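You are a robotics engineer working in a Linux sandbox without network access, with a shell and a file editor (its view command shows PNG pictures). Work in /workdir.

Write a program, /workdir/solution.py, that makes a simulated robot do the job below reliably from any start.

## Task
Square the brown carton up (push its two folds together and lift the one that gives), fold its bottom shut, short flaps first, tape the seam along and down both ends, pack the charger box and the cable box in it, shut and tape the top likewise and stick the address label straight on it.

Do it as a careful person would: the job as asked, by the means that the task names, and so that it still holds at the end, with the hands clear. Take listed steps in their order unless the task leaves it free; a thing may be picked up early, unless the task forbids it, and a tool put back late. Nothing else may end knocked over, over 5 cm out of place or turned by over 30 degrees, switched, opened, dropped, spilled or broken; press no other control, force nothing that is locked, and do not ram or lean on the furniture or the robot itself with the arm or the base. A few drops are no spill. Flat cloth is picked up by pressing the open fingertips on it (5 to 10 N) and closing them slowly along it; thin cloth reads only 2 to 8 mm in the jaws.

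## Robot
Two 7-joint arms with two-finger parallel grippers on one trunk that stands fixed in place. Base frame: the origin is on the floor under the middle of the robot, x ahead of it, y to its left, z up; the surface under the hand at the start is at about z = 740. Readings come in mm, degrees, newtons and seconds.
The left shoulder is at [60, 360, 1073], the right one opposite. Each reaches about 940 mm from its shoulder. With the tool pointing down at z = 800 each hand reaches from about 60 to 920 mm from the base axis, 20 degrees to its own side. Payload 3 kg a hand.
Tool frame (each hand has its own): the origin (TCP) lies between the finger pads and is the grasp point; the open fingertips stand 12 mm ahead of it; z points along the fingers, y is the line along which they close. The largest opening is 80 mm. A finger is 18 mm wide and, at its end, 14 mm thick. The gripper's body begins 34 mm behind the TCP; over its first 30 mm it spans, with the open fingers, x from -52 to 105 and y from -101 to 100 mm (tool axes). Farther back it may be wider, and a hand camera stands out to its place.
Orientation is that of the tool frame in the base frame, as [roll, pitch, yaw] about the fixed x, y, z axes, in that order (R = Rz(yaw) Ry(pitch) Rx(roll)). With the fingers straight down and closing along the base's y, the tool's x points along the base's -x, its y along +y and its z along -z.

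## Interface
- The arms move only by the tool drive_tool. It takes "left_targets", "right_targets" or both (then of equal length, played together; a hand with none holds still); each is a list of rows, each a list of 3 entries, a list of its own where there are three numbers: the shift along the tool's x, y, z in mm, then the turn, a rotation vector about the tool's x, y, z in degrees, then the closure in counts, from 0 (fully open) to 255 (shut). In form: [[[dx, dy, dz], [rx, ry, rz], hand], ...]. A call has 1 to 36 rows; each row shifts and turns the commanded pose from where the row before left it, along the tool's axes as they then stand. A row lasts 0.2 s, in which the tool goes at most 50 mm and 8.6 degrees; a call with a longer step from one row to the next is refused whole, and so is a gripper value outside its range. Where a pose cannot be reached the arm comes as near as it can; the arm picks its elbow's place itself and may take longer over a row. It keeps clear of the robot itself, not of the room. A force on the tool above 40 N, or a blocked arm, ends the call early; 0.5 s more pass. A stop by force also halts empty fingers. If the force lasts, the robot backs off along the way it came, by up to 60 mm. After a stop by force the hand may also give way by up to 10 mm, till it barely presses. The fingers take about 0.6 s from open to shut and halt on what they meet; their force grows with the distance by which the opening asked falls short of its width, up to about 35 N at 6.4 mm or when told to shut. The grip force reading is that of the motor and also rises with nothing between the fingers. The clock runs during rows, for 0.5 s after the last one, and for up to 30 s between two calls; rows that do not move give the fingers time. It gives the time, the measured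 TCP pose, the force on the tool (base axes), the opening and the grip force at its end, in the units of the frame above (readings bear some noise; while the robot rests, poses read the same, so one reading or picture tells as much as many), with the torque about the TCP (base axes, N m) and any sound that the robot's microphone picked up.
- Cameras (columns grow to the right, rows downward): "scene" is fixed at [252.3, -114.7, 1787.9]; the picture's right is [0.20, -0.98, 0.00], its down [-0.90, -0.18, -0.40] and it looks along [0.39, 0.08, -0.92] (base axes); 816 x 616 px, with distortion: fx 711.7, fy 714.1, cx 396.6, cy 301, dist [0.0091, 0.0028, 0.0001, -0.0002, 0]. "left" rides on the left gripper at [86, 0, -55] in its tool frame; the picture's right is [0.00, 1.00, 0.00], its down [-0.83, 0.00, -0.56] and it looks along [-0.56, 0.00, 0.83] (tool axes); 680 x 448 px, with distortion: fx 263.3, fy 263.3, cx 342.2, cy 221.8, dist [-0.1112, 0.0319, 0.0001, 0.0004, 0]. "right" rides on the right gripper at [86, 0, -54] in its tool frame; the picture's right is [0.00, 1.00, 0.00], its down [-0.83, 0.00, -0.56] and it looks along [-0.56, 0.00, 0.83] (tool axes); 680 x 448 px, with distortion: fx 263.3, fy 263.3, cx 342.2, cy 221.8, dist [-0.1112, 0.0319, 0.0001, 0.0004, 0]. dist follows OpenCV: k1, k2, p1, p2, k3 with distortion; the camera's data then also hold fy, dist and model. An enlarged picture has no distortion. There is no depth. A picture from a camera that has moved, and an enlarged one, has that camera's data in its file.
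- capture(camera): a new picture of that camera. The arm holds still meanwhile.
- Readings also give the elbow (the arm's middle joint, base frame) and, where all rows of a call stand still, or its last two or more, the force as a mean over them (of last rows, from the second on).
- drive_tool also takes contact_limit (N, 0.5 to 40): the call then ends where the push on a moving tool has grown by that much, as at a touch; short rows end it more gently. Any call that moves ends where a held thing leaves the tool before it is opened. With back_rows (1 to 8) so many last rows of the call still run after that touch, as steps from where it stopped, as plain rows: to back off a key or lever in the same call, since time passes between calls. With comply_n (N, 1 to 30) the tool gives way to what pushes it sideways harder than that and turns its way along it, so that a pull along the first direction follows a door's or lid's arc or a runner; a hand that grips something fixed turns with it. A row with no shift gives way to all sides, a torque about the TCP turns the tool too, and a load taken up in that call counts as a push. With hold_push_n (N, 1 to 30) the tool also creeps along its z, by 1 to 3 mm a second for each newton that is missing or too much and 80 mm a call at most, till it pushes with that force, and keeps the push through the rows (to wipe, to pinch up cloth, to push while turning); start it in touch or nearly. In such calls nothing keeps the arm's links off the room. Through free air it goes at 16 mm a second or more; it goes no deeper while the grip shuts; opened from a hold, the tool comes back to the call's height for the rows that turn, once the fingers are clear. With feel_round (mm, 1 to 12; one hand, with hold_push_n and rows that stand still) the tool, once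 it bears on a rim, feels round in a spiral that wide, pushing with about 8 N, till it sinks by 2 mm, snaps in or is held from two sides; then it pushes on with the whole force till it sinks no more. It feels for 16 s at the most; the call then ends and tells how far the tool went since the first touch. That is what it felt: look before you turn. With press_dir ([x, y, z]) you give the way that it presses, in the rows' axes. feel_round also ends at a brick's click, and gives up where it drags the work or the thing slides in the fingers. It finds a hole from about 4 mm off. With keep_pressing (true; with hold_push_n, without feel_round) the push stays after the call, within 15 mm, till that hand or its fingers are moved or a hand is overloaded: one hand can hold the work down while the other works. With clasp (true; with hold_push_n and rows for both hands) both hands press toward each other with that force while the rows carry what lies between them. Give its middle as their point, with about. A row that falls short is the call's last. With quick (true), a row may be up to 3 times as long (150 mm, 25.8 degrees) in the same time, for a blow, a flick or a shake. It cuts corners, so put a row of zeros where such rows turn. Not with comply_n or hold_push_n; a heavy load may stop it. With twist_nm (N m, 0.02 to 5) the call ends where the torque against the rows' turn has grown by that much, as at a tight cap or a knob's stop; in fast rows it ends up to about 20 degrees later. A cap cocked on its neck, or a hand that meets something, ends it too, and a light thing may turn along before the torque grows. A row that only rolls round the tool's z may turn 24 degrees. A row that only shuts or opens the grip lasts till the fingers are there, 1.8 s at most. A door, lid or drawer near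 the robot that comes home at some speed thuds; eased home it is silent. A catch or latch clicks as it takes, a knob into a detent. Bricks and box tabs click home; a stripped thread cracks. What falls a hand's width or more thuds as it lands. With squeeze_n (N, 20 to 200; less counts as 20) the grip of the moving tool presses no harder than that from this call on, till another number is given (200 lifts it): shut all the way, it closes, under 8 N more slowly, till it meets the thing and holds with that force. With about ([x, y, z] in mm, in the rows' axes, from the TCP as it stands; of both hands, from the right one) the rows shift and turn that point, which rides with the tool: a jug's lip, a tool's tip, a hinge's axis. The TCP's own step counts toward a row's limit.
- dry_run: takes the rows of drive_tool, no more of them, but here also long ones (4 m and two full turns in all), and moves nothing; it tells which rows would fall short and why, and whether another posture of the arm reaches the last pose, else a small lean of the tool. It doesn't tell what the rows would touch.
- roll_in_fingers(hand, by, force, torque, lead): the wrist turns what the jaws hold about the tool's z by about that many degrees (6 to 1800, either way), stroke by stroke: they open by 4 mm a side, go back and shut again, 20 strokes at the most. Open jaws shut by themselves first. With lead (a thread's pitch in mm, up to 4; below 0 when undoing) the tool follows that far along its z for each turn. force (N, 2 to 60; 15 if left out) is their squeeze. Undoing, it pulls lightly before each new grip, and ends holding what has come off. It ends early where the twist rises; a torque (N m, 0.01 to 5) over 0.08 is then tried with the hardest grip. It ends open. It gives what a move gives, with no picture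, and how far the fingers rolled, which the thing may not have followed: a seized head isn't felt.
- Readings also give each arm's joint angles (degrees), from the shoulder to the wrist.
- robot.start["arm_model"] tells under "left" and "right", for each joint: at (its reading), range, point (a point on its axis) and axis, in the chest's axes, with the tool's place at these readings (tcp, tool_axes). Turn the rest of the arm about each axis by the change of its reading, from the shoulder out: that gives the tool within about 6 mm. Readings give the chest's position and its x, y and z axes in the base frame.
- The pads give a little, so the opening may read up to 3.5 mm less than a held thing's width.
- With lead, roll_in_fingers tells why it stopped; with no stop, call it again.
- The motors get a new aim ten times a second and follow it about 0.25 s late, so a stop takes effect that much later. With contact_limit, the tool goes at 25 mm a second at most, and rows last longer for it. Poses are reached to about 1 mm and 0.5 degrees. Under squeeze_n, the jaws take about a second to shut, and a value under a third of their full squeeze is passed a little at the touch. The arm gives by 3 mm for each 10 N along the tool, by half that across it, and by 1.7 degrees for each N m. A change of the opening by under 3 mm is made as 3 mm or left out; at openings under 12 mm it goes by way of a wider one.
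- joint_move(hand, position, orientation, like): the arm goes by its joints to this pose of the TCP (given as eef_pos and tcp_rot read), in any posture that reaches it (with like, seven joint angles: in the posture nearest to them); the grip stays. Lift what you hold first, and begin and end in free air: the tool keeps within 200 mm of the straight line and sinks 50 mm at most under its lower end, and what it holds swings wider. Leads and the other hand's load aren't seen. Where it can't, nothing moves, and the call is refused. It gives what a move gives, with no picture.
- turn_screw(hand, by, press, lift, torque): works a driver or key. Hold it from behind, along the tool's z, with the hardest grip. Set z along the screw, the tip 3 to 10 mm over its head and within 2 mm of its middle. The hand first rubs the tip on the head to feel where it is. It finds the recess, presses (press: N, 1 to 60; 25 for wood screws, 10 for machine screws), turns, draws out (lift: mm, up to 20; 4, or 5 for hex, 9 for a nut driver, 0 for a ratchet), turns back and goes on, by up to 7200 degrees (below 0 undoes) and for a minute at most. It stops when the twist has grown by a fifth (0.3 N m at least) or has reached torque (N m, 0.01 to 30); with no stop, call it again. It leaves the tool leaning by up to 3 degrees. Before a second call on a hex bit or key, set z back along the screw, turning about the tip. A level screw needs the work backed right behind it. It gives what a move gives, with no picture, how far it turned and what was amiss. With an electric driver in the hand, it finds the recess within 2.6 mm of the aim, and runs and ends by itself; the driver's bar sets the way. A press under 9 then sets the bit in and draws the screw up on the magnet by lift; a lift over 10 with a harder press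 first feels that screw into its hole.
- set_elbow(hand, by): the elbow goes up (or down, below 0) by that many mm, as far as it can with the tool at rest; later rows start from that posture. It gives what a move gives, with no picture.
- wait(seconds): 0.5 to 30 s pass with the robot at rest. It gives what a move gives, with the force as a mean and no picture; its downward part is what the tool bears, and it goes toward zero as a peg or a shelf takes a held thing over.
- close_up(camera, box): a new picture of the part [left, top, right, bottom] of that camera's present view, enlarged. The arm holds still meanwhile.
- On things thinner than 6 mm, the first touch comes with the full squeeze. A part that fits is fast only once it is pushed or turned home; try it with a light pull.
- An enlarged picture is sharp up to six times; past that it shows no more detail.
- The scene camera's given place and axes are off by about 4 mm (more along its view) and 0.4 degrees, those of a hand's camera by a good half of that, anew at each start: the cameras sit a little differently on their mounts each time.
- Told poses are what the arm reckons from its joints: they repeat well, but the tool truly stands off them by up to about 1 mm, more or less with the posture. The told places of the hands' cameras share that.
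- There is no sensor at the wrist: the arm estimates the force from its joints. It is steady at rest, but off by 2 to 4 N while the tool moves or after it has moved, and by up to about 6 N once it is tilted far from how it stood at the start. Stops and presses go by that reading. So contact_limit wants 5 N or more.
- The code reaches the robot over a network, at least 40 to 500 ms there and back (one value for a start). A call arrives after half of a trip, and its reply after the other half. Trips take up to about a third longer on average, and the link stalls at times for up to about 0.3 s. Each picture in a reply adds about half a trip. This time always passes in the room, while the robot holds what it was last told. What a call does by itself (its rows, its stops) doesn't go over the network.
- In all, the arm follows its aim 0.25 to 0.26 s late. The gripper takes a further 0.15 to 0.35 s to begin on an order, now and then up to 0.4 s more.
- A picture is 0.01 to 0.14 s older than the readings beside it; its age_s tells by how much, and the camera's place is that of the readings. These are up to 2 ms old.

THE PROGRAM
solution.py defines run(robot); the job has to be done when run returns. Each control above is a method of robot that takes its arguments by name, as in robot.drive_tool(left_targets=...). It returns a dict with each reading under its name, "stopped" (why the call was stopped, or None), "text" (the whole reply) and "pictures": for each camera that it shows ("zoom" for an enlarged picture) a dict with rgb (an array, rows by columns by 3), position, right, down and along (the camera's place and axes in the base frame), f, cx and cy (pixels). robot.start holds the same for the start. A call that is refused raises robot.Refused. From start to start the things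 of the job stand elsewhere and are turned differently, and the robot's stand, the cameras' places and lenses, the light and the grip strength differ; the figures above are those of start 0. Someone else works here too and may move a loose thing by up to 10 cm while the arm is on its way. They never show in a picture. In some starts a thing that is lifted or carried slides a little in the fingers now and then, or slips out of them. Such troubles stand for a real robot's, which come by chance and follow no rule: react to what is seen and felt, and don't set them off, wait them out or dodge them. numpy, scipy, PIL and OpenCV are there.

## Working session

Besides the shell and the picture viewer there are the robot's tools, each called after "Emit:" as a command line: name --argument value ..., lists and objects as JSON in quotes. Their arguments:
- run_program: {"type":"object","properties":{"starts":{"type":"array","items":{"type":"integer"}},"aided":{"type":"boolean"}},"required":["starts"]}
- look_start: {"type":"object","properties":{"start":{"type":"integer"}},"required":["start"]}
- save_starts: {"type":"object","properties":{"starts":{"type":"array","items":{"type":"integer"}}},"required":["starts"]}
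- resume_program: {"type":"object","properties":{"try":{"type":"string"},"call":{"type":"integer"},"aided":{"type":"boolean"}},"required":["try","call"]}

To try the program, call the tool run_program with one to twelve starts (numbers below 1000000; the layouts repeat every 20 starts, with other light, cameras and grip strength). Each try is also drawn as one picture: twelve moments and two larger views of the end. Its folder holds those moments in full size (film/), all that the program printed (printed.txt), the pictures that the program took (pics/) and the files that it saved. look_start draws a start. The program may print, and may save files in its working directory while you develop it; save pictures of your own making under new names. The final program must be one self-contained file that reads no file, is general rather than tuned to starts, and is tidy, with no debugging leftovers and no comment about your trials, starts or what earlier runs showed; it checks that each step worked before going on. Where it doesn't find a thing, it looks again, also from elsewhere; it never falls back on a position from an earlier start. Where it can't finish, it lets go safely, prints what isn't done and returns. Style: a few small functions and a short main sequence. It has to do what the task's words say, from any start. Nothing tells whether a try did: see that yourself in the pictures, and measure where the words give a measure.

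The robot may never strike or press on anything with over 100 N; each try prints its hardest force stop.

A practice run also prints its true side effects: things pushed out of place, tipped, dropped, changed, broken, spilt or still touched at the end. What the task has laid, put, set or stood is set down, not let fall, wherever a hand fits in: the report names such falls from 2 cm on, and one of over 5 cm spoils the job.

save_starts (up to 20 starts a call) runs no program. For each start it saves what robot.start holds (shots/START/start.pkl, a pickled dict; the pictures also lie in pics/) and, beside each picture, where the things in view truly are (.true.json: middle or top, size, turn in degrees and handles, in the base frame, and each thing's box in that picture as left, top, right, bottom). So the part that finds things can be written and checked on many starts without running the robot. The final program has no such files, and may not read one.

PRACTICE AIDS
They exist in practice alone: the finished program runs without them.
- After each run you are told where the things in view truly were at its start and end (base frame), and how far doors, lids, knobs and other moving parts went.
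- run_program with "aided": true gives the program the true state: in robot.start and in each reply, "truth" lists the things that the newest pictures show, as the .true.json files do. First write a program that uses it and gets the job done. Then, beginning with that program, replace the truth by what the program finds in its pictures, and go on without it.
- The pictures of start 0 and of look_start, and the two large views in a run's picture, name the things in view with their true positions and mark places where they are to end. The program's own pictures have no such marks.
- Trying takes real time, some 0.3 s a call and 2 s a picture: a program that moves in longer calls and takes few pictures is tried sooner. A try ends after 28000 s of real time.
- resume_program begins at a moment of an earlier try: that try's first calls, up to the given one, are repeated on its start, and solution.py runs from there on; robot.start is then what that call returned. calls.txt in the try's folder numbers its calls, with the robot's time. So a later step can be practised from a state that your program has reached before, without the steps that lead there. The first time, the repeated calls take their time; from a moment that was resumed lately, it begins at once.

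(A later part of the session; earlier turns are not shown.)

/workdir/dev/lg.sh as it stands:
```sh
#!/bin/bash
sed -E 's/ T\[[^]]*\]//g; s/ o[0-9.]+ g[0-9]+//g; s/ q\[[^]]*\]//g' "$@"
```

Emit:
run_program --starts '[400,401,402,403,404,405,406,407,408,409]'

```text
start 400: the program ran to its end; ended at 939 s after 423 calls; force stops 0; side effects: none; picture: runs/070_start400/film.png
truly, at the start (base frame, mm): brown carton middle [668.0, -45.0, 742.0], turned -174.0 degrees; charger box middle [569.0, 279.0, 758.0], turned 1.0 degrees; brown carton inside top [663.0, 0.0, 813.0], turned -174.0 degrees; cable box middle [619.0, 157.0, 753.0], turned -54.0 degrees; address label middle [745.0, 169.0, 815.0], turned -89.0 degrees; brown carton back top flap middle [537.0, -145.0, 751.0], turned to 0.0 degrees (shut 90.0, open 0.0); brown carton front top flap middle [676.0, -130.0, 742.0], turned to 0.0 degrees (shut 90.0, open 0.0); brown carton left top flap middle [706.0, -123.0, 748.0], turned to 0.0 degrees (shut 90.0, open 0.0); brown carton right top flap middle [507.0, -144.0, 744.0], turned to -0.0 degrees (shut 90.0, open 0.0); brown carton back wall middle [528.0, -59.0, 751.0], turned to 178.0 degrees (shut 90.0, open 0.0); brown carton left wall middle [698.0, -41.0, 748.0], turned to 2.0 degrees (shut 90.0, open 0.0); brown carton right wall middle [498.0, -62.0, 744.0], turned to 2.0 degrees (shut 90.0, open 0.0); label feeder middle [771.0, 170.0, 777.0], turned -89.0 degrees; brown carton back bottom flap middle [520.0, 27.0, 751.0], turned to 0.0 degrees (shut 90.0, open 0.0); red tape gun middle [570.0, -416.0, 769.0], turned 28.0 degrees; brown carton left bottom flap middle [689.0, 41.0, 748.0], turned to 0.0 degrees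 (shut 90.0, open 0.0)
truly, at the end (base frame, mm): brown carton middle [497.0, -57.0, 792.0], turned -5.0 degrees; address label middle [502.0, -108.0, 845.0], turned -94.0 degrees; brown carton back top flap middle [492.0, -165.0, 843.0], turned to 90.3 degrees (shut 90.0, open 0.0); brown carton back wall middle [490.0, -200.0, 792.0], turned to 91.9 degrees (shut 90.0, open 0.0); brown carton left top flap middle [427.0, -122.0, 839.0], turned to 90.0 degrees (shut 90.0, open 0.0); red tape gun middle [583.0, -404.0, 769.0], turned 30.0 degrees; brown carton right top flap middle [559.0, -135.0, 839.0], turned to 90.0 degrees (shut 90.0, open 0.0); brown carton front top flap middle [494.0, -92.0, 843.0], turned to 90.3 degrees (shut 90.0, open 0.0); brown carton left wall middle [392.0, -121.0, 792.0], turned to 88.1 degrees (shut 90.0, open 0.0); brown carton right wall middle [595.0, -137.0, 792.0], turned to 88.1 degrees (shut 90.0, open 0.0)
truly, parts that move: brown carton back top flap turns from 90 (shut) to 0 (open) degrees: 0 at the start, -53.1 to 90.4 on the way, 90.3 at the end; brown carton front top flap turns from 90 (shut) to 0 (open) degrees: 0 at the start, -59.9 to 90.4 on the way, 90.3 at the end; brown carton left top flap turns from 90 (shut) to 0 (open) degrees: 0 at the start, -25.1 to 154.1 on the way, 90 at the end; brown carton right top flap turns from 90 (shut) to 0 (open) degrees: -0 at the start, -24.7 to 150.6 on the way, 90 at the end; brown carton back wall turns from 90 (shut) to 0 (open) degrees: 178 at the start, 45 to 178 on the way, 91.9 at the end; brown carton left wall turns from 90 (shut) to 0 (open) degrees: 2 at the start, 2 to 135 on the way, 88.1 at the end; brown carton right wall turns from 90 (shut) to 0 (open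) degrees: 2 at the start, 2 to 135 on the way, 88.1 at the end; brown carton back bottom flap turns from 90 (shut) to 0 (open) degrees: 0 at the start, -57.3 to 90.4 on the way, 90 at the end
DONE

start 401: the program ran to its end; ended at 1059 s after 460 calls; force stops 0; side effects: none; picture: runs/070_start401/film.png
truly, at the start (base frame, mm): brown carton middle [629.0, -120.0, 742.0], turned -107.0 degrees; charger box middle [653.0, 102.0, 758.0], turned -41.0 degrees; brown carton inside top [586.0, -107.0, 813.0], turned -107.0 degrees; cable box middle [709.0, 241.0, 753.0], turned -124.0 degrees; address label middle [876.0, 153.0, 815.0], turned -79.0 degrees; brown carton back bottom flap middle [506.0, -229.0, 751.0], turned to 0.0 degrees (shut 90.0, open 0.0); brown carton right bottom flap middle [501.0, -259.0, 744.0], turned to -0.0 degrees (shut 90.0, open 0.0); brown carton back wall middle [589.0, -254.0, 751.0], turned to 178.0 degrees (shut 90.0, open 0.0); brown carton right wall middle [580.0, -283.0, 744.0], turned to 2.0 degrees (shut 90.0, open 0.0); brown carton front bottom flap middle [546.0, -95.0, 742.0], turned to 0.0 degrees (shut 90.0, open 0.0); brown carton left bottom flap middle [558.0, -68.0, 748.0], turned to 0.0 degrees (shut 90.0, open 0.0); brown carton left wall middle [637.0, -91.0, 748.0], turned to 2.0 degrees (shut 90.0, open 0.0); brown carton back top flap middle [671.0, -279.0, 751.0], turned to 0.0 degrees (shut 90.0, open 0.0); brown carton right top flap middle [659.0, -307.0, 744.0], turned to -0.0 degrees (shut 90.0, open 0.0); brown carton front top flap middle [711.0, -145.0, 742.0], turned to 0.0 degrees (shut 90.0, open 0.0); brown carton left top flap middle [716.0, -115.0, 748.0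], turned to 0.0 degrees (shut 90.0, open 0.0)
truly, at the end (base frame, mm): brown carton middle [488.0, -56.0, 792.0], turned -3.0 degrees; address label middle [498.0, -107.0, 845.0], turned -92.0 degrees; brown carton back top flap middle [488.0, -164.0, 843.0], turned to 90.2 degrees (shut 90.0, open 0.0); brown carton back wall middle [486.0, -199.0, 792.0], turned to 91.9 degrees (shut 90.0, open 0.0); brown carton left top flap middle [421.0, -123.0, 839.0], turned to 90.1 degrees (shut 90.0, open 0.0); brown carton right top flap middle [553.0, -131.0, 839.0], turned to 90.0 degrees (shut 90.0, open 0.0); brown carton front top flap middle [487.0, -91.0, 843.0], turned to 90.3 degrees (shut 90.0, open 0.0); brown carton left wall middle [386.0, -123.0, 792.0], turned to 88.1 degrees (shut 90.0, open 0.0); brown carton right wall middle [589.0, -132.0, 792.0], turned to 88.1 degrees (shut 90.0, open 0.0); red tape gun middle [671.0, -475.0, 769.0], turned 9.0 degrees
truly, parts that move: brown carton back bottom flap turns from 90 (shut) to 0 (open) degrees: 0 at the start, -58.8 to 90.6 on the way, 90 at the end; brown carton right bottom flap turns from 90 (shut) to 0 (open) degrees: -0 at the start, -0 to 160.7 on the way, 89.8 at the end; brown carton back wall turns from 90 (shut) to 0 (open) degrees: 178 at the start, 45 to 178 on the way, 91.9 at the end; brown carton right wall turns from 90 (shut) to 0 (open) degrees: 2 at the start, 2 to 135 on the way, 88.1 at the end; brown carton front bottom flap turns from 90 (shut) to 0 (open) degrees: 0 at the start, -61.7 to 90.1 on the way, 90 at the end; brown carton left bottom flap turns from 90 (shut) to 0 (open) degrees: 0 at the start, 0 to 152.4 on the way, 89.7 at the end; brown carton left wall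 turns from 90 (shut) to 0 (open) degrees: 2 at the start, 2 to 135 on the way, 88.1 at the end; brown carton back top flap turns from 90 (shut) to 0 (open) degrees: 0 at the start, -56.6 to 90.6 on the way, 90.2 at the end
park_box: the "charger" thing is no longer where it was
pack_box: stopped in row 4 (left hand): the held thing left the tool; the commanded pose is now the measured one
DONE

start 402: the program ran to its end; ended at 1054 s after 428 calls; force stops 0; side effects: none; picture: runs/070_start402/film.png
truly, at the start (base frame, mm): brown carton middle [507.0, -219.0, 742.0], turned -149.0 degrees; charger box middle [693.0, -116.0, 758.0], turned -159.0 degrees; brown carton inside top [484.0, -181.0, 813.0], turned -149.0 degrees; cable box middle [649.0, 62.0, 753.0], turned 147.0 degrees; address label middle [775.0, 77.0, 815.0], turned -97.0 degrees; brown carton back top flap middle [432.0, -366.0, 751.0], turned to 0.0 degrees (shut 90.0, open 0.0); brown carton front top flap middle [552.0, -293.0, 742.0], turned to 0.0 degrees (shut 90.0, open 0.0); brown carton left top flap middle [576.0, -274.0, 748.0], turned to 0.0 degrees (shut 90.0, open 0.0); label feeder middle [801.0, 74.0, 777.0], turned -97.0 degrees; brown carton back wall middle [388.0, -292.0, 751.0], turned to 178.0 degrees (shut 90.0, open 0.0); brown carton left wall middle [533.0, -204.0, 748.0], turned to 2.0 degrees (shut 90.0, open 0.0); red tape gun middle [667.0, -616.0, 769.0], turned 21.0 degrees; brown carton back bottom flap middle [343.0, -218.0, 751.0], turned to 0.0 degrees (shut 90.0, open 0.0); brown carton left bottom flap middle [490.0, -133.0, 748.0], turned to 0.0 degrees (shut 90.0, open 0.0); brown carton front bottom flap middle [462.0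, -146.0, 742.0], turned to 0.0 degrees (shut 90.0, open 0.0); leaflet middle [882.0, -258.0, 873.0], turned -99.0 degrees
truly, at the end (base frame, mm): brown carton middle [487.0, -56.0, 792.0], turned -1.0 degrees; address label middle [492.0, -107.0, 845.0], turned -91.0 degrees; brown carton back top flap middle [488.0, -164.0, 843.0], turned to 90.1 degrees (shut 90.0, open 0.0); brown carton back wall middle [488.0, -200.0, 793.0], turned to 91.5 degrees (shut 90.0, open 0.0); brown carton left top flap middle [421.0, -126.0, 839.0], turned to 90.7 degrees (shut 90.0, open 0.0); brown carton right top flap middle [554.0, -130.0, 839.0], turned to 90.0 degrees (shut 90.0, open 0.0); brown carton front top flap middle [487.0, -92.0, 843.0], turned to 90.3 degrees (shut 90.0, open 0.0); brown carton left wall middle [386.0, -126.0, 792.0], turned to 88.5 degrees (shut 90.0, open 0.0); brown carton right wall middle [589.0, -131.0, 792.0], turned to 88.5 degrees (shut 90.0, open 0.0)
truly, parts that move: brown carton back top flap turns from 90 (shut) to 0 (open) degrees: 0 at the start, -52.4 to 90.4 on the way, 90.1 at the end; brown carton front top flap turns from 90 (shut) to 0 (open) degrees: 0 at the start, -58.2 to 90.4 on the way, 90.3 at the end; brown carton left top flap turns from 90 (shut) to 0 (open) degrees: 0 at the start, -25.7 to 156.6 on the way, 90.7 at the end; brown carton back wall turns from 90 (shut) to 0 (open) degrees: 178 at the start, 45 to 178 on the way, 91.5 at the end; brown carton left wall turns from 90 (shut) to 0 (open) degrees: 2 at the start, 2 to 135 on the way, 88.5 at the end; brown carton back bottom flap turns from 90 (shut) to 0 (open) degrees: 0 at the start, -59 to 90.5 on the way, 89.9 at the end; brown carton left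 bottom flap turns from 90 (shut) to 0 (open) degrees: 0 at the start, 0 to 153 on the way, 89.7 at the end; brown carton front bottom flap turns from 90 (shut) to 0 (open) degrees: 0 at the start, -59.7 to 90.4 on the way, 89.9 at the end
DONE

start 403: the program ran to its end; ended at 1021 s after 443 calls; force stops 0; side effects: none; picture: runs/070_start403/film.png
truly, at the start (base frame, mm): brown carton middle [657.0, -208.0, 742.0], turned -108.0 degrees; charger box middle [616.0, 23.0, 758.0], turned 47.0 degrees; brown carton inside top [615.0, -194.0, 813.0], turned -108.0 degrees; cable box middle [456.0, 166.0, 753.0], turned 154.0 degrees; address label middle [795.0, 63.0, 815.0], turned -104.0 degrees; brown carton back wall middle [613.0, -341.0, 751.0], turned to 178.0 degrees (shut 90.0, open 0.0); brown carton back bottom flap middle [531.0, -314.0, 751.0], turned to 0.0 degrees (shut 90.0, open 0.0); brown carton right wall middle [603.0, -370.0, 744.0], turned to 2.0 degrees (shut 90.0, open 0.0); brown carton right bottom flap middle [525.0, -344.0, 744.0], turned to -0.0 degrees (shut 90.0, open 0.0); brown carton back top flap middle [695.0, -368.0, 751.0], turned to 0.0 degrees (shut 90.0, open 0.0); brown carton right top flap middle [682.0, -396.0, 744.0], turned to -0.0 degrees (shut 90.0, open 0.0); brown carton front bottom flap middle [575.0, -181.0, 742.0], turned to 0.0 degrees (shut 90.0, open 0.0); brown carton left wall middle [666.0, -180.0, 748.0], turned to 2.0 degrees (shut 90.0, open 0.0); brown carton left bottom flap middle [588.0, -154.0, 748.0], turned to 0.0 degrees (shut 90.0, open 0.0); brown carton front top flap middle [739.0, -235.0, 742.0], turned to 0.0 degrees (shut 90.0, open 0.0); brown carton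 left top flap middle [745.0, -206.0, 748.0], turned to 0.0 degrees (shut 90.0, open 0.0)
truly, at the end (base frame, mm): brown carton middle [498.0, -59.0, 792.0], turned -2.0 degrees; address label middle [513.0, -109.0, 845.0], turned -92.0 degrees; brown carton back top flap middle [496.0, -167.0, 843.0], turned to 90.2 degrees (shut 90.0, open 0.0); brown carton left top flap middle [430.0, -127.0, 839.0], turned to 90.2 degrees (shut 90.0, open 0.0); brown carton back wall middle [495.0, -202.0, 793.0], turned to 91.2 degrees (shut 90.0, open 0.0); brown carton right top flap middle [563.0, -134.0, 839.0], turned to 90.0 degrees (shut 90.0, open 0.0); brown carton front top flap middle [497.0, -94.0, 843.0], turned to 90.3 degrees (shut 90.0, open 0.0); brown carton left wall middle [395.0, -126.0, 792.0], turned to 88.8 degrees (shut 90.0, open 0.0); brown carton right wall middle [598.0, -135.0, 792.0], turned to 88.8 degrees (shut 90.0, open 0.0)
truly, parts that move: brown carton back wall turns from 90 (shut) to 0 (open) degrees: 178 at the start, 45 to 178 on the way, 91.2 at the end; brown carton back bottom flap turns from 90 (shut) to 0 (open) degrees: 0 at the start, -56.4 to 90.7 on the way, 89.9 at the end; brown carton right wall turns from 90 (shut) to 0 (open) degrees: 2 at the start, 2 to 135 on the way, 88.8 at the end; brown carton right bottom flap turns from 90 (shut) to 0 (open) degrees: -0 at the start, -0 to 155.5 on the way, 89.7 at the end; brown carton back top flap turns from 90 (shut) to 0 (open) degrees: 0 at the start, -51.8 to 90.6 on the way, 90.2 at the end; brown carton right top flap turns from 90 (shut) to 0 (open) degrees: -0 at the start, -24.4 to 147.6 on the way, 90 at the end; brown carton front bottom flap turns from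 90 (shut) to 0 (open) degrees: 0 at the start, -62.2 to 90.5 on the way, 90 at the end; brown carton left wall turns from 90 (shut) to 0 (open) degrees: 2 at the start, 2 to 135 on the way, 88.8 at the end
park_box: stopped in row 5 (left hand): the held thing left the tool; the commanded pose is now the measured one
stick_label: stopped in row 16 (left hand): the held thing left the tool; the commanded pose is now the measured one
DONE

start 404: the program ran to its end; ended at 1028 s after 424 calls; force stops 0; side effects: none; picture: runs/070_start404/film.png
truly, at the start (base frame, mm): brown carton middle [517.0, -237.0, 742.0], turned -34.0 degrees; charger box middle [738.0, -103.0, 758.0], turned -131.0 degrees; brown carton inside top [493.0, -274.0, 813.0], turned -34.0 degrees; cable box middle [573.0, 122.0, 753.0], turned -129.0 degrees; address label middle [810.0, 75.0, 815.0], turned -72.0 degrees; brown carton back bottom flap middle [586.0, -386.0, 751.0], turned to 0.0 degrees (shut 90.0, open 0.0); brown carton back wall middle [634.0, -314.0, 751.0], turned to 178.0 degrees (shut 90.0, open 0.0); brown carton front bottom flap middle [470.0, -309.0, 742.0], turned to 0.0 degrees (shut 90.0, open 0.0); brown carton left bottom flap middle [447.0, -289.0, 748.0], turned to 0.0 degrees (shut 90.0, open 0.0); red tape gun middle [579.0, -603.0, 769.0], turned 37.0 degrees; brown carton back top flap middle [682.0, -242.0, 751.0], turned to 0.0 degrees (shut 90.0, open 0.0); brown carton right top flap middle [705.0, -262.0, 744.0], turned to -0.0 degrees (shut 90.0, open 0.0); brown carton left wall middle [492.0, -220.0, 748.0], turned to 2.0 degrees (shut 90.0, open 0.0); brown carton front top flap middle [565.0, -165.0, 742.0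], turned to 0.0 degrees (shut 90.0, open 0.0); brown carton left top flap middle [538.0, -151.0, 748.0], turned to 0.0 degrees (shut 90.0, open 0.0); label feeder middle [834.0, 83.0, 777.0], turned -72.0 degrees
truly, at the end (base frame, mm): brown carton middle [492.0, -57.0, 792.0], turned -1.0 degrees; address label middle [502.0, -107.0, 845.0], turned -91.0 degrees; brown carton back top flap middle [493.0, -165.0, 843.0], turned to 90.3 degrees (shut 90.0, open 0.0); brown carton left top flap middle [426.0, -126.0, 839.0], turned to 90.1 degrees (shut 90.0, open 0.0); brown carton back wall middle [492.0, -200.0, 792.0], turned to 91.6 degrees (shut 90.0, open 0.0); brown carton right top flap middle [558.0, -131.0, 839.0], turned to 90.0 degrees (shut 90.0, open 0.0); brown carton front top flap middle [491.0, -92.0, 843.0], turned to 90.3 degrees (shut 90.0, open 0.0); brown carton left wall middle [390.0, -127.0, 792.0], turned to 88.4 degrees (shut 90.0, open 0.0); red tape gun middle [594.0, -588.0, 769.0], turned 39.0 degrees; brown carton right wall middle [594.0, -131.0, 792.0], turned to 88.4 degrees (shut 90.0, open 0.0)
truly, parts that move: brown carton back bottom flap turns from 90 (shut) to 0 (open) degrees: 0 at the start, -55.1 to 91.1 on the way, 90 at the end; brown carton back wall turns from 90 (shut) to 0 (open) degrees: 178 at the start, 45 to 178 on the way, 91.6 at the end; brown carton front bottom flap turns from 90 (shut) to 0 (open) degrees: 0 at the start, -63 to 90.7 on the way, 90 at the end; brown carton left bottom flap turns from 90 (shut) to 0 (open) degrees: 0 at the start, 0 to 152.9 on the way, 89.7 at the end; brown carton back top flap turns from 90 (shut) to 0 (open) degrees: 0 at the start, -51.9 to 90.7 on the way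, 90.3 at the end; brown carton right top flap turns from 90 (shut) to 0 (open) degrees: -0 at the start, -24.7 to 150.2 on the way, 90 at the end; brown carton left wall turns from 90 (shut) to 0 (open) degrees: 2 at the start, 2 to 135 on the way, 88.4 at the end; brown carton front top flap turns from 90 (shut) to 0 (open) degrees: 0 at the start, -59.2 to 90.6 on the way, 90.3 at the end
DONE

start 405: the program ran to its end; ended at 904 s after 417 calls; force stops 0; side effects: none; picture: runs/070_start405/film.png
truly, at the start (base frame, mm): brown carton middle [612.0, -93.0, 742.0], turned -103.0 degrees; charger box middle [717.0, 146.0, 758.0], turned 157.0 degrees; brown carton inside top [568.0, -83.0, 813.0], turned -103.0 degrees; cable box middle [605.0, 235.0, 753.0], turned -81.0 degrees; address label middle [857.0, 233.0, 815.0], turned -69.0 degrees; brown carton back wall middle [580.0, -229.0, 751.0], turned to 178.0 degrees (shut 90.0, open 0.0); brown carton back top flap middle [664.0, -248.0, 751.0], turned to 0.0 degrees (shut 90.0, open 0.0); brown carton back bottom flap middle [496.0, -210.0, 751.0], turned to 0.0 degrees (shut 90.0, open 0.0); red tape gun middle [686.0, -416.0, 769.0], turned 21.0 degrees; brown carton front top flap middle [696.0, -112.0, 742.0], turned to 0.0 degrees (shut 90.0, open 0.0); brown carton left wall middle [619.0, -63.0, 748.0], turned to 2.0 degrees (shut 90.0, open 0.0); brown carton front bottom flap middle [528.0, -73.0, 742.0], turned to 0.0 degrees (shut 90.0, open 0.0); brown carton left top flap middle [699.0, -82.0, 748.0], turned to 0.0 degrees (shut 90.0, open 0.0); brown carton left bottom flap middle [538.0, -45.0, 748.0], turned to 0.0 degrees (shut 90.0, open 0.0); label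 feeder middle [881.0, 242.0, 777.0], turned -69.0 degrees
truly, at the end (base frame, mm): brown carton middle [489.0, -56.0, 792.0], turned -2.0 degrees; address label middle [489.0, -105.0, 845.0], turned -92.0 degrees; brown carton back top flap middle [489.0, -164.0, 843.0], turned to 90.2 degrees (shut 90.0, open 0.0); brown carton back wall middle [488.0, -200.0, 792.0], turned to 91.4 degrees (shut 90.0, open 0.0); brown carton left top flap middle [423.0, -125.0, 839.0], turned to 89.9 degrees (shut 90.0, open 0.0); brown carton right top flap middle [555.0, -131.0, 839.0], turned to 89.9 degrees (shut 90.0, open 0.0); brown carton front top flap middle [488.0, -92.0, 843.0], turned to 90.3 degrees (shut 90.0, open 0.0); brown carton left wall middle [387.0, -125.0, 792.0], turned to 88.6 degrees (shut 90.0, open 0.0); brown carton right wall middle [590.0, -131.0, 792.0], turned to 88.6 degrees (shut 90.0, open 0.0)
truly, parts that move: brown carton back wall turns from 90 (shut) to 0 (open) degrees: 178 at the start, 45 to 178 on the way, 91.4 at the end; brown carton back top flap turns from 90 (shut) to 0 (open) degrees: 0 at the start, -56.4 to 90.5 on the way, 90.2 at the end; brown carton back bottom flap turns from 90 (shut) to 0 (open) degrees: 0 at the start, -58.6 to 90.7 on the way, 90 at the end; brown carton front top flap turns from 90 (shut) to 0 (open) degrees: 0 at the start, -56.1 to 90.4 on the way, 90.3 at the end; brown carton left wall turns from 90 (shut) to 0 (open) degrees: 2 at the start, 2 to 135 on the way, 88.6 at the end; brown carton front bottom flap turns from 90 (shut) to 0 (open) degrees: 0 at the start, -58.6 to 90.4 on the way, 90 at the end; brown carton left top flap turns from 90 (shut) to 0 (open) degrees: 0 at the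 start, -25.2 to 156.3 on the way, 89.9 at the end; brown carton left bottom flap turns from 90 (shut) to 0 (open) degrees: 0 at the start, 0 to 154.9 on the way, 89.7 at the end
DONE

start 406: the program ran to its end; ended at 1043 s after 427 calls; force stops 0; side effects: none; picture: runs/070_start406/film.png
truly, at the start (base frame, mm): brown carton middle [508.0, -193.0, 742.0], turned 154.0 degrees; charger box middle [702.0, -45.0, 758.0], turned 81.0 degrees; brown carton inside top [528.0, -153.0, 813.0], turned 154.0 degrees; cable box middle [649.0, 147.0, 753.0], turned -76.0 degrees; address label middle [798.0, 145.0, 815.0], turned -70.0 degrees; brown carton left wall middle [536.0, -206.0, 748.0], turned to 2.0 degrees (shut 90.0, open 0.0); brown carton left top flap middle [500.0, -281.0, 748.0], turned to 0.0 degrees (shut 90.0, open 0.0); brown carton front top flap middle [471.0, -271.0, 742.0], turned to 0.0 degrees (shut 90.0, open 0.0); brown carton left bottom flap middle [571.0, -132.0, 748.0], turned to 0.0 degrees (shut 90.0, open 0.0); label feeder middle [823.0, 154.0, 777.0], turned -70.0 degrees; brown carton front bottom flap middle [546.0, -115.0, 742.0], turned to 0.0 degrees (shut 90.0, open 0.0); brown carton back wall middle [382.0, -133.0, 751.0], turned to 178.0 degrees (shut 90.0, open 0.0); brown carton back top flap middle [345.0, -211.0, 751.0], turned to 0.0 degrees (shut 90.0, open 0.0); brown carton back bottom flap middle [420.0, -55.0, 751.0], turned to 0.0 degrees (shut 90.0, open 0.0); red tape gun middle [634.0, -572.0, 769.0], turned 10.0 degrees; brown carton right top flap middle [320.0, -194.0, 744.0], turned to -0.0 degrees (shut 90.0, open 0.0)
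truly, at the end (base frame, mm): brown carton middle [495.0, -57.0, 792.0], turned -4.0 degrees; address label middle [504.0, -108.0, 845.0], turned -94.0 degrees; brown carton back top flap middle [487.0, -164.0, 843.0], turned to 90.4 degrees (shut 90.0, open 0.0); brown carton back wall middle [485.0, -200.0, 792.0], turned to 90.3 degrees (shut 90.0, open 0.0); brown carton left top flap middle [424.0, -123.0, 837.0], turned to 92.8 degrees (shut 90.0, open 0.0); brown carton right top flap middle [556.0, -133.0, 838.0], turned to 92.3 degrees (shut 90.0, open 0.0); brown carton front top flap middle [492.0, -92.0, 843.0], turned to 90.5 degrees (shut 90.0, open 0.0); brown carton left wall middle [388.0, -121.0, 792.0], turned to 89.7 degrees (shut 90.0, open 0.0); brown carton right wall middle [591.0, -136.0, 792.0], turned to 89.7 degrees (shut 90.0, open 0.0); brown carton back bottom flap middle [487.0, -164.0, 742.0], turned to 90.0 degrees (shut 90.0, open 0.0)
truly, parts that move: brown carton left wall turns from 90 (shut) to 0 (open) degrees: 2 at the start, 2 to 135 on the way, 89.7 at the end; brown carton left top flap turns from 90 (shut) to 0 (open) degrees: 0 at the start, -24.3 to 158.5 on the way, 92.8 at the end; brown carton front top flap turns from 90 (shut) to 0 (open) degrees: 0 at the start, -57.3 to 90.8 on the way, 90.5 at the end; brown carton left bottom flap turns from 90 (shut) to 0 (open) degrees: 0 at the start, 0 to 150.2 on the way, 89.7 at the end; brown carton front bottom flap turns from 90 (shut) to 0 (open) degrees: 0 at the start, -62.2 to 90.9 on the way, 90 at the end; brown carton back wall turns from 90 (shut) to 0 (open) degrees: 178 at the start, 45 to 178 on the way, 90.3 at the end; brown carton back top flap turns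 from 90 (shut) to 0 (open) degrees: 0 at the start, -54.3 to 90.8 on the way, 90.4 at the end; brown carton back bottom flap turns from 90 (shut) to 0 (open) degrees: 0 at the start, -58.3 to 91 on the way, 90 at the end
DONE

start 407: the program ran to its end; ended at 1298 s after 588 calls; force stops 0; side effects: none; picture: runs/070_start407/film.png
truly, at the start (base frame, mm): brown carton middle [620.0, -264.0, 742.0], turned -101.0 degrees; charger box middle [544.0, -63.0, 758.0], turned 44.0 degrees; brown carton inside top [576.0, -255.0, 813.0], turned -101.0 degrees; cable box middle [656.0, 88.0, 753.0], turned 119.0 degrees; address label middle [804.0, 48.0, 815.0], turned -93.0 degrees; brown carton back bottom flap middle [508.0, -384.0, 751.0], turned to 0.0 degrees (shut 90.0, open 0.0); brown carton back wall middle [592.0, -401.0, 751.0], turned to 178.0 degrees (shut 90.0, open 0.0); brown carton front bottom flap middle [535.0, -247.0, 742.0], turned to 0.0 degrees (shut 90.0, open 0.0); brown carton left bottom flap middle [545.0, -218.0, 748.0], turned to 0.0 degrees (shut 90.0, open 0.0); brown carton right bottom flap middle [506.0, -414.0, 744.0], turned to -0.0 degrees (shut 90.0, open 0.0); brown carton left wall middle [626.0, -234.0, 748.0], turned to 2.0 degrees (shut 90.0, open 0.0); brown carton back top flap middle [677.0, -418.0, 751.0], turned to 0.0 degrees (shut 90.0, open 0.0); brown carton left top flap middle [707.0, -250.0, 748.0], turned to 0.0 degrees (shut 90.0, open 0.0); brown carton front top flap middle [704.0, -281.0, 742.0], turned to 0.0 degrees (shut 90.0, open 0.0)
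truly, at the end (base frame, mm): brown carton middle [489.0, -57.0, 792.0], turned -3.0 degrees; address label middle [500.0, -107.0, 845.0], turned -93.0 degrees; brown carton back top flap middle [486.0, -165.0, 843.0], turned to 90.3 degrees (shut 90.0, open 0.0); brown carton back wall middle [484.0, -200.0, 792.0], turned to 90.9 degrees (shut 90.0, open 0.0); brown carton left top flap middle [420.0, -125.0, 839.0], turned to 90.2 degrees (shut 90.0, open 0.0); brown carton right top flap middle [553.0, -132.0, 839.0], turned to 90.1 degrees (shut 90.0, open 0.0); brown carton front top flap middle [487.0, -92.0, 843.0], turned to 90.3 degrees (shut 90.0, open 0.0); brown carton left wall middle [385.0, -124.0, 792.0], turned to 89.1 degrees (shut 90.0, open 0.0); brown carton right wall middle [588.0, -133.0, 792.0], turned to 89.1 degrees (shut 90.0, open 0.0)
truly, parts that move: brown carton back bottom flap turns from 90 (shut) to 0 (open) degrees: 0 at the start, -61.4 to 90.9 on the way, 90 at the end; brown carton back wall turns from 90 (shut) to 0 (open) degrees: 178 at the start, 45 to 178 on the way, 90.9 at the end; brown carton front bottom flap turns from 90 (shut) to 0 (open) degrees: 0 at the start, -57.4 to 90.8 on the way, 90 at the end; brown carton left bottom flap turns from 90 (shut) to 0 (open) degrees: 0 at the start, 0 to 152.9 on the way, 89.7 at the end; brown carton right bottom flap turns from 90 (shut) to 0 (open) degrees: -0 at the start, -0 to 156.3 on the way, 89.8 at the end; brown carton left wall turns from 90 (shut) to 0 (open) degrees: 2 at the start, 2 to 135 on the way, 89.1 at the end; brown carton back top flap turns from 90 (shut) to 0 (open) degrees: 0 at the start, -58.1 to 90.7 on the way, 90.3 at the end; brown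 carton left top flap turns from 90 (shut) to 0 (open) degrees: 0 at the start, -24.8 to 156.3 on the way, 90.2 at the end
shut_and_tape: stopped in row 25 (right hand): the held thing left the tool; the commanded pose is now the measured one
shut_and_tape: stopped in row 12 (right hand): the held thing left the tool; the commanded pose is now the measured one
DONE

start 408: the program ran to its end; ended at 1447 s after 646 calls; force stops 1, the hardest at 40 N; side effects: pc label is still touched; picture: runs/070_start408/film.png
truly, at the start (base frame, mm): brown carton middle [704.0, -132.0, 742.0], turned -79.0 degrees; charger box middle [671.0, 39.0, 758.0], turned -14.0 degrees; brown carton inside top [660.0, -141.0, 813.0], turned -79.0 degrees; cable box middle [580.0, 174.0, 753.0], turned 94.0 degrees; address label middle [802.0, 161.0, 815.0], turned -90.0 degrees; brown carton back bottom flap middle [647.0, -286.0, 751.0], turned to 0.0 degrees (shut 90.0, open 0.0); brown carton front bottom flap middle [619.0, -149.0, 742.0], turned to 0.0 degrees (shut 90.0, open 0.0); brown carton left bottom flap middle [617.0, -119.0, 748.0], turned to 0.0 degrees (shut 90.0, open 0.0); brown carton back wall middle [731.0, -269.0, 751.0], turned to 178.0 degrees (shut 90.0, open 0.0); red tape gun middle [639.0, -508.0, 769.0], turned 30.0 degrees; brown carton left wall middle [698.0, -103.0, 748.0], turned to 2.0 degrees (shut 90.0, open 0.0); label feeder middle [828.0, 161.0, 777.0], turned -90.0 degrees; brown carton back top flap middle [816.0, -252.0, 751.0], turned to 0.0 degrees (shut 90.0, open 0.0); brown carton front top flap middle [788.0, -115.0, 742.0], turned to 0.0 degrees (shut 90.0, open 0.0); brown carton left top flap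 middle [778.0, -86.0, 748.0], turned to 0.0 degrees (shut 90.0, open 0.0)
truly, at the end (base frame, mm): brown carton middle [489.0, -52.0, 792.0], turned -1.0 degrees; address label middle [438.0, 320.0, 1056.0], turned 0.0 degrees; brown carton back top flap middle [491.0, -160.0, 845.0], turned to 89.0 degrees (shut 90.0, open 0.0); brown carton back wall middle [491.0, -196.0, 794.0], turned to 91.8 degrees (shut 90.0, open 0.0); brown carton left top flap middle [424.0, -122.0, 840.0], turned to 89.7 degrees (shut 90.0, open 0.0); brown carton right top flap middle [556.0, -126.0, 840.0], turned to 89.6 degrees (shut 90.0, open 0.0); brown carton front top flap middle [488.0, -88.0, 844.0], turned to 89.5 degrees (shut 90.0, open 0.0); brown carton left wall middle [388.0, -123.0, 793.0], turned to 88.2 degrees (shut 90.0, open 0.0); red tape gun middle [660.0, -496.0, 769.0], turned 31.0 degrees; brown carton right wall middle [592.0, -126.0, 793.0], turned to 88.2 degrees (shut 90.0, open 0.0)
truly, parts that move: brown carton back bottom flap turns from 90 (shut) to 0 (open) degrees: 0 at the start, -61.5 to 90.5 on the way, 89.5 at the end; brown carton front bottom flap turns from 90 (shut) to 0 (open) degrees: 0 at the start, -57.9 to 90.4 on the way, 89.5 at the end; brown carton left bottom flap turns from 90 (shut) to 0 (open) degrees: 0 at the start, 0 to 152.7 on the way, 89.7 at the end; brown carton back wall turns from 90 (shut) to 0 (open) degrees: 178 at the start, 45 to 178 on the way, 91.8 at the end; brown carton left wall turns from 90 (shut) to 0 (open) degrees: 2 at the start, 2 to 135 on the way, 88.2 at the end; brown carton back top flap turns from 90 (shut) to 0 (open) degrees: 0 at the start, -56.6 to 90.5 on the way, 89 at the end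; brown carton front top flap turns from 90 (shut) to 0 (open) degrees: 0 at the start, -58.2 to 90.4 on the way, 89.5 at the end; brown carton left top flap turns from 90 (shut) to 0 (open) degrees: 0 at the start, -24.1 to 154.1 on the way, 89.7 at the end
stick_label: stopped in row 1 (left hand): the force on the tool passed its limit at 40 N (the readings are from after the stop); the commanded pose is now the measured one
stick_label: nothing of the kind "label" is to be seen
stick_label: nothing of the kind "label" is to be seen
stick_label: nothing of the kind "label" is to be seen
stick_label: nothing of the kind "label" is to be seen
stick_label: nothing of the kind "label" is to be seen
stick_label: nothing of the kind "label" is to be seen
stick_label: nothing of the kind "label" is to be seen
stick_label: nothing of the kind "label" is to be seen
GAVE UP sticking the label on

start 409: the program ran to its end; ended at 1378 s after 652 calls; force stops 1, the hardest at 40 N; side effects: none; picture: runs/070_start409/film.png
truly, at the start (base frame, mm): brown carton middle [564.0, -154.0, 742.0], turned -123.0 degrees; charger box middle [603.0, 125.0, 758.0], turned 133.0 degrees; brown carton inside top [527.0, -130.0, 813.0], turned -123.0 degrees; cable box middle [490.0, 240.0, 753.0], turned -102.0 degrees; address label middle [748.0, 83.0, 815.0], turned -93.0 degrees; brown carton left top flap middle [650.0, -173.0, 748.0], turned to 0.0 degrees (shut 90.0, open 0.0); brown carton front top flap middle [637.0, -200.0, 742.0], turned to 0.0 degrees (shut 90.0, open 0.0); brown carton left wall middle [581.0, -128.0, 748.0], turned to 2.0 degrees (shut 90.0, open 0.0); brown carton back top flap middle [562.0, -318.0, 751.0], turned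 to 0.0 degrees (shut 90.0, open 0.0); brown carton back wall middle [489.0, -271.0, 751.0], turned to 178.0 degrees (shut 90.0, open 0.0); brown carton right top flap middle [542.0, -341.0, 744.0], turned to -0.0 degrees (shut 90.0, open 0.0); brown carton right wall middle [473.0, -297.0, 744.0], turned to 2.0 degrees (shut 90.0, open 0.0); brown carton left bottom flap middle [511.0, -84.0, 748.0], turned to 0.0 degrees (shut 90.0, open 0.0); brown carton front bottom flap middle [492.0, -107.0, 742.0], turned to 0.0 degrees (shut 90.0, open 0.0); brown carton back bottom flap middle [416.0, -225.0, 751.0], turned to 0.0 degrees (shut 90.0, open 0.0); label feeder middle [774.0, 82.0, 777.0], turned -93.0 degrees
truly, at the end (base frame, mm): brown carton middle [493.0, -56.0, 792.0], turned -3.0 degrees; address label middle [501.0, -105.0, 845.0], turned -92.0 degrees; brown carton back top flap middle [493.0, -164.0, 843.0], turned to 90.2 degrees (shut 90.0, open 0.0); brown carton back wall middle [492.0, -200.0, 792.0], turned to 92.6 degrees (shut 90.0, open 0.0); brown carton left top flap middle [426.0, -123.0, 839.0], turned to 89.9 degrees (shut 90.0, open 0.0); brown carton right top flap middle [558.0, -133.0, 839.0], turned to 89.9 degrees (shut 90.0, open 0.0); brown carton front top flap middle [491.0, -92.0, 843.0], turned to 90.2 degrees (shut 90.0, open 0.0); brown carton left wall middle [390.0, -123.0, 792.0], turned to 87.4 degrees (shut 90.0, open 0.0); brown carton right wall middle [594.0, -133.0, 792.0], turned to 87.4 degrees (shut 90.0, open 0.0); red tape gun middle [675.0, -454.0, 769.0], turned 18.0 degrees
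truly, parts that move: brown carton left top flap turns from 90 (shut) to 0 (open) degrees: 0 at the start, -24.5 to 155.6 on the way, 89.9 at the end; brown carton front top flap turns from 90 (shut) to 0 (open) degrees: 0 at the start, -61.6 to 90.4 on the way, 90.2 at the end; brown carton left wall turns from 90 (shut) to 0 (open) degrees: 2 at the start, 2 to 135 on the way, 87.4 at the end; brown carton back top flap turns from 90 (shut) to 0 (open) degrees: 0 at the start, -53.5 to 90.4 on the way, 90.2 at the end; brown carton back wall turns from 90 (shut) to 0 (open) degrees: 178 at the start, 45 to 178 on the way, 92.6 at the end; brown carton right top flap turns from 90 (shut) to 0 (open) degrees: -0 at the start, -24.5 to 153 on the way, 89.9 at the end; brown carton right wall turns from 90 (shut) to 0 (open) degrees: 2 at the start, 2 to 135 on the way, 87.4 at the end; brown carton left bottom flap turns from 90 (shut) to 0 (open) degrees: 0 at the start, 0 to 156.1 on the way, 89.7 at the end
park_box: stopped in row 1 (left hand): the force on the tool passed its limit at 40 N (the readings are from after the stop); the commanded pose is now the measured one
shut_and_tape: stopped in row 16 (right hand): the held thing left the tool; the commanded pose is now the measured one
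shut_and_tape: stopped in row 11 (right hand): the held thing left the tool; the commanded pose is now the measured one
shut_and_tape: stopped in row 6 (right hand): the held thing left the tool; the commanded pose is now the measured one
DONE
```

```bash
cd /workdir
grep -n "HITCH" runs/070_start408/log.txt | head -3; n=$(grep -n "HITCH" runs/070_start408/log.txt | head -1 | cut -d: -f1); sed -n "$((n-26)),$((n+12))p" runs/070_start408/log.txt | dev/lg.sh | cut -c1-230; echo; n=$(grep -n "HITCH" runs/070_start409/log.txt | head -1 | cut -d: -f1); sed -n "$((n-14)),$((n+8))p" runs/070_start409/log.txt | dev/lg.sh | cut -c1-230; echo;  n=$(grep -n "HITCH" runs/070_start403/log.txt | tail -1 | cut -d: -f1); sed -n "$((n-8)),$((n+22))p" runs/070_start403/log.txt | dev/lg.sh | cut -c1-230
```

```text
417:HITCH ['stick_label:1280', 'lay_label:1256', 'pick_label:1236'] stopped in row 1 (left hand): the force on the tool passed its limit at 40 N (the readings are from after the stop); the commanded pose is now the measured one
445:HITCH ['stick_label:1280', 'lay_label:1256', 'pick_label:1227'] nothing of the kind "label" is to be seen
474:HITCH ['stick_label:1280', 'lay_label:1256', 'pick_label:1227'] nothing of the kind "label" is to be seen
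#376 t922 drag:739 R[531,-34,904] F[-1,1,1]
#377 t923 drag:741 R[531,-33,859] F[-2,0,1]
#378 t925 bear_down:713 R[531,-33,857] F[-3,-1,5]
#379 t926 bear_down:713 R[531,-33,857] F[-4,-2,10]
#380 t928 bear_down:713 R[531,-33,857] F[-5,-3,12]
  bear right -> 7.84
#381 t930 drag:743 R[491,-129,856] F[-1,3,13]
#382 t932 drag:744 R[490,-130,969] F[-1,0,0]
#383 t934 slide_carton:1142 R[430,-380,1120] F[-1,1,1]
#384 t938 look:1373 L[430,-129,1154] F[2,0,1]
@385 t938 l shut 490,-129,-2 iou 0.95
#386 t940 look:1373 L[490,-128,1020] F[0,0,-1]
@387 t940 l label NONE
#388 t944 lay_label:1250 L[430,330,1120] F[1,2,-1]
#389 t948 lay_label:1251 R[558,-206,951] F[1,1,-2]
#390 t952 lay_label:1252 R[558,-192,867] F[1,2,-2]
#391 t953 lay_label:1253 R[558,-192,858] F[2,0,2]
#392 t955 lay_label:1254 L[452,21,1170] F[0,1,0]
?394 confirm lay_label shut 152232 141699 ratio 1.07
#395 t959 look:1373 L[770,159,984] F[0,1,-1]
@396 t959 l label 803,158,-0 iou 0.91
#397 t963 pick_label:1232 L[739,159,970] F[3,0,0]
#398 t964 pick_label:1233 L[738,158,870] F[1,1,-2]
#399 t967 pick_label:1234 L[763,159,840] F[0,0,0]
?400 confirm pick_label label 19120 11892 ratio 1.61
#401 t969 pick_label:1236 L[759,158,838] F[3,1,-2] stopped in row 1 (left hand): the force on the tool passed its limit at 40 N (the readings are from after the stop); the commanded pose is now the measured one
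HITCH ['stick_label:1280', 'lay_label:1256', 'pick_label:1236'] stopped in row 1 (left hand): the force on the tool passed its limit at 40 N (the readings are from after the stop); the commanded pose is now the measured one
#403 t973 back_off:271 R[559,-192,859] F[2,2,1]
#404 t976 back_off:273 R[558,-192,1020] F[1,1,-3]
#405 t980 withdraw:266 R[430,-381,1120] F[-1,2,1]
#406 t982 back_off:273 L[759,159,1019] F[2,2,-2]
#407 t986 withdraw:266 L[430,330,1120] F[2,-1,-2]
#408 t990 look:1373 L[429,-128,1156] F[2,1,-1]
@409 t990 l shut 490,-129,-2 iou 0.96
#410 t993 look:1373 L[488,-129,1020] F[1,1,-1]
@411 t993 l label NONE
#412 t997 lay_label:1250 L[430,330,1121] F[2,0,-1]
#413 t1001 lay_label:1251 R[558,-207,951] F[1,0,-4]
#414 t1005 lay_label:1252 R[558,-191,866] F[1,1,-2]

#25 t37 park_box:671 L[430,329,1120] F[0,0,0]
== 2 moving the other box out of the way @25
#26 t38 look:1373 L[430,179,1221] F[1,0,0]
@27 t38 l charger 601,124,42,0 iou 0.95
#28 t40 look:1373 L[431,180,1216] F[0,0,1]
@29 t40 l cable 423,242,-0,0 iou 0.97
#30 t43 look:1373 L[595,123,975] F[-1,0,0]
@31 t43 l charger 604,124,43,0 iou 0.97
#32 t46 pick_box:604 L[582,104,870] F[0,0,1]
#33 t48 pick_box:605 L[582,104,820] F[1,0,0]
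#34 t50 pick_box:605 L[581,103,770] F[0,0,1]
  lower left -> 0.0
?35 confirm pick_box charger 6018 -1389 ratio 6018.00
#36 t51 pick_box:608 L[582,103,770] F[2,-1,1] stopped in row 1 (left hand): the force on the tool passed its limit at 40 N (the readings are from after the stop); the commanded pose is now the measured one
HITCH ['park_box:665', 'pick_box:608', 'jaws:236'] stopped in row 1 (left hand): the force on the tool passed its limit at 40 N (the readings are from after the stop); the commanded pose is now the measured one
#38 t54 back_off:273 R[430,-380,1130] F[1,0,-1]
#39 t54 withdraw:266 R[430,-380,1120] F[2,0,0]
#40 t58 back_off:273 L[582,103,1021] F[2,0,-2]
#41 t60 set_box_down:617 L[492,238,851] F[0,1,-2]
#42 t61 set_box_down:618 L[491,238,791] F[0,0,-1]
#43 t63 set_box_down:618 L[492,237,771] F[0,0,0] stopped in row 6 (left hand): the force on the tool changed by as much as was asked; the commanded pose now lies on the row's line, as far along as the tool got
  lower left -> 10.7
#44 t65 set_box_down:620 L[492,238,770] F[0,-1,-1]

#417 t961 pick_label:1233 L[728,79,872] F[1,-1,0]
#418 t964 pick_label:1234 L[753,74,841] F[-1,0,1]
?419 confirm pick_label label 9621 9085 ratio 1.06
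#420 t967 pick_label:1236 L[753,73,843] F[0,1,2]
#421 t970 pick_label:1237 L[704,85,1010] F[1,1,1]
#422 t973 lay_label:1257 L[476,-107,998] F[0,1,0]
#423 t975 lay_label:1258 L[476,-106,938] F[0,0,1]
#424 t979 lay_label:1259 L[457,-106,875] F[-2,1,1] stopped in row 16 (left hand): the held thing left the tool; the commanded pose is now the measured one
HITCH ['stick_label:1280', 'lay_label:1259', 'move:192'] stopped in row 16 (left hand): the held thing left the tool; the commanded pose is now the measured one
#426 t983 back_off:271 L[457,-106,875] F[-2,1,1]
#427 t985 back_off:273 L[458,-106,1020] F[0,-2,1]
#428 t988 withdraw:266 L[430,330,1120] F[0,-2,2]
#429 t990 back_off:271 R[562,-190,859] F[0,-3,0]
#430 t993 back_off:273 R[561,-190,1020] F[1,-3,-3]
#431 t996 withdraw:266 R[430,-380,1120] F[1,-1,2]
#432 t1000 look:1373 L[431,-129,1154] F[-2,2,0]
@433 t1000 l shut 496,-130,-2 iou 0.93
#434 t1002 look:1373 L[495,-130,1018] F[-1,0,-2]
@435 t1002 l label 510,-109,-2 iou 0.95
#436 t1004 stick_label:1281 L[554,-111,899] F[-3,0,0]
#437 t1012 stick_label:1282 L[465,-108,869] F[-4,2,0]
#438 t1014 stick_label:1283 L[464,-107,1010] F[-3,0,1]
#439 t1015 look:1373 L[434,-130,1154] F[0,1,1]
@440 t1015 l shut 497,-131,-2 iou 0.93
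#441 t1017 look:1373 L[495,-131,1019] F[-2,-2,2]
@442 t1017 l label 510,-109,-2 iou 0.95
#443 t1021 stick_label:1286 L[430,331,1120] F[-2,0,3]
DONE
```

```bash
cd /workdir; grep -h "HITCH.*passed its limit" runs/0[5-7]*/log.txt | sed -E 's/:[0-9]+//g; s/ \(the readings.*//' | sort | uniq -c | sort -rn; grep -l "HITCH.*jaws:.*passed its limit" runs/0*/log.txt; grep -E "^#(399|401|403|406|407) " runs/070_start408/log.txt | cut -c1-200;  grep -E "^#(34|36|40|41|43|44) " runs/070_start409/log.txt | cut -c1-200; sed -n 398,404p runs/070_start408/calls.txt | cut -c1-200; ls runs/070_start408/pics | sed -n '/^39[0-9]\|^40\|^41/p' | grep png
```

```text
      2 HITCH ['park_box', 'pick_box', 'jaws'] stopped in row 1 (left hand): the force on the tool passed its limit at 40 N
      1 HITCH ['stick_label', 'lay_label', 'pick_label'] stopped in row 1 (left hand): the force on the tool passed its limit at 40 N
      1 HITCH ['stand_bottom_up', 'tip_over', 'both'] stopped in row 19 (left hand): the force on the tool passed its limit at 40 N
      1 HITCH ['square_up', 'both', 'move'] stopped in row 6 (left hand): the force on the tool passed its limit at 40 N
      1 HITCH ['square_up', 'both', 'move'] stopped in row 18 (left hand): the force on the tool passed its limit at 40 N
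      1 HITCH ['shut_and_tape', 'slide_carton', 'drag'] stopped in row 5 (right hand): the force on the tool passed its limit at 41 N
      1 HITCH ['shut_and_tape', 'slide_carton', 'drag'] stopped in row 2 (right hand): the force on the tool passed its limit at 41 N
      1 HITCH ['shut_and_tape', 'recover_gun', 'slide_carton'] stopped in row 3 (right hand): the force on the tool passed its limit at 54 N
      1 HITCH ['shut_and_tape', 'recover_gun', 'slide_carton'] stopped in row 3 (right hand): the force on the tool passed its limit at 44 N
      1 HITCH ['shut_and_tape', 'recover_gun', 'slide_carton'] stopped in row 2 (right hand): the force on the tool passed its limit at 40 N
      1 HITCH ['shut_and_tape', 'recover_gun', 'bring'] stopped in row 6 (right hand): the force on the tool passed its limit at 40 N
      1 HITCH ['shut_and_tape', 'recover_gun', 'bring'] stopped in row 4 (right hand): the force on the tool passed its limit at 40 N
      1 HITCH ['shut_and_tape', 'recover_gun', 'bring'] stopped in row 17 (right hand): the force on the tool passed its limit at 40 N
      1 HITCH ['shut_and_tape', 'recover_gun', 'bring'] stopped in row 13 (right hand): the force on the tool passed its limit at 40 N
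      1 HITCH ['shut_and_tape', 'lower_gun', 'move'] stopped in row 15 (right hand): the force on the tool passed its limit at 40 N
      1 HITCH ['shut_and_tape', 'lay_tape', 'roll'] stopped in row 21 (right hand): the force on the tool passed its limit at 47 N
      1 HITCH ['fold_short_flaps', 'both', 'move'] stopped in row 9 (right hand): the force on the tool passed its limit at 46 N
      1 HITCH ['fold_short_flaps', 'both', 'move'] stopped in row 6 (left hand): the force on the tool passed its limit at 52 N
      1 HITCH ['fold_short_flaps', 'both', 'move'] stopped in row 18 (right hand): the force on the tool passed its limit at 46 N
      1 HITCH ['fold_short_flaps', 'both', 'move'] stopped in row 17 (right hand): the force on the tool passed its limit at 50 N
      1 HITCH ['fold_short_flaps', 'both', 'move'] stopped in row 17 (right hand): the force on the tool passed its limit at 48 N
      1 HITCH ['fold_short_flaps', 'both', 'move'] stopped in row 17 (right hand): the force on the tool passed its limit at 45 N
      1 HITCH ['fold_short_flaps', 'both', 'move'] stopped in row 17 (right hand): the force on the tool passed its limit at 44 N
      1 HITCH ['fold_short_flaps', 'both', 'move'] stopped in row 16 (right hand): the force on the tool passed its limit at 48 N
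      1 HITCH ['fold_short_flaps', 'both', 'move'] stopped in row 14 (left hand): the force on the tool passed its limit at 45 N
      1 HITCH ['fold_short_flaps', 'both', 'move'] stopped in row 11 (left hand): the force on the tool passed its limit at 56 N
runs/069_start311/log.txt
runs/070_start409/log.txt
#399 t967 pick_label:1234 L[763,159,840] F[0,0,0] T[-0.2,0.0,0.1] o79.9 g0 q[10,44,2,97,-87,8,5]
#401 t969 pick_label:1236 L[759,158,838] F[3,1,-2] T[-0.4,0.3,0.0] o29.2 g4 q[10,43,2,97,-88,8,6] stopped in row 1 (left hand): the force on the tool passed its limit at 40 N (the readings are from af
#403 t973 back_off:271 R[559,-192,859] F[2,2,1] T[0.2,0.2,0.3] o20.2 g0 q[17,22,-12,130,80,60,-146]
#406 t982 back_off:273 L[759,159,1019] F[2,2,-2] T[-0.4,0.0,-0.1] o0.0 g40 q[-2,24,18,107,-55,18,-30]
#407 t986 withdraw:266 L[430,330,1120] F[2,-1,-2] T[0.1,0.0,0.0] o0.0 g40 q[-19,-36,20,143,12,71,-7]
#34 t50 pick_box:605 L[581,103,770] F[0,0,1] T[-0.1,-0.0,0.1] o76.4 g0 q[21,35,5,119,-7,26,74]
#36 t51 pick_box:608 L[582,103,770] F[2,-1,1] T[-0.1,0.1,0.0] o50.8 g41 q[21,35,5,119,-7,26,74] stopped in row 1 (left hand): the force on the tool passed its limit at 40 N (the readings are from afte
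#40 t58 back_off:273 L[582,103,1021] F[2,0,-2] T[-0.1,0.2,0.0] o50.7 g41 q[19,8,8,116,-2,56,70]
#41 t60 set_box_down:617 L[492,238,851] F[0,1,-2] T[-0.0,-0.0,0.0] o50.6 g40 q[9,8,6,147,-2,24,6]
#43 t63 set_box_down:618 L[492,237,771] F[0,0,0] T[0.0,0.1,0.1] o50.6 g40 q[11,22,4,145,-6,12,9] stopped in row 6 (left hand): the force on the tool changed by as much as was asked; the commanded pose
#44 t65 set_box_down:620 L[492,238,770] F[0,-1,-1] T[0.1,0.1,0.2] o67.6 g0 q[10,22,4,145,-6,13,8]
398 964.5 s drive_tool
399 967.4 s drive_tool
400 967.7 s capture
401 969.4 s drive_tool
402 971.1 s wait
403 973.4 s drive_tool
404 976.0 s drive_tool
411_right.png
416_left.png
418_left.png
```

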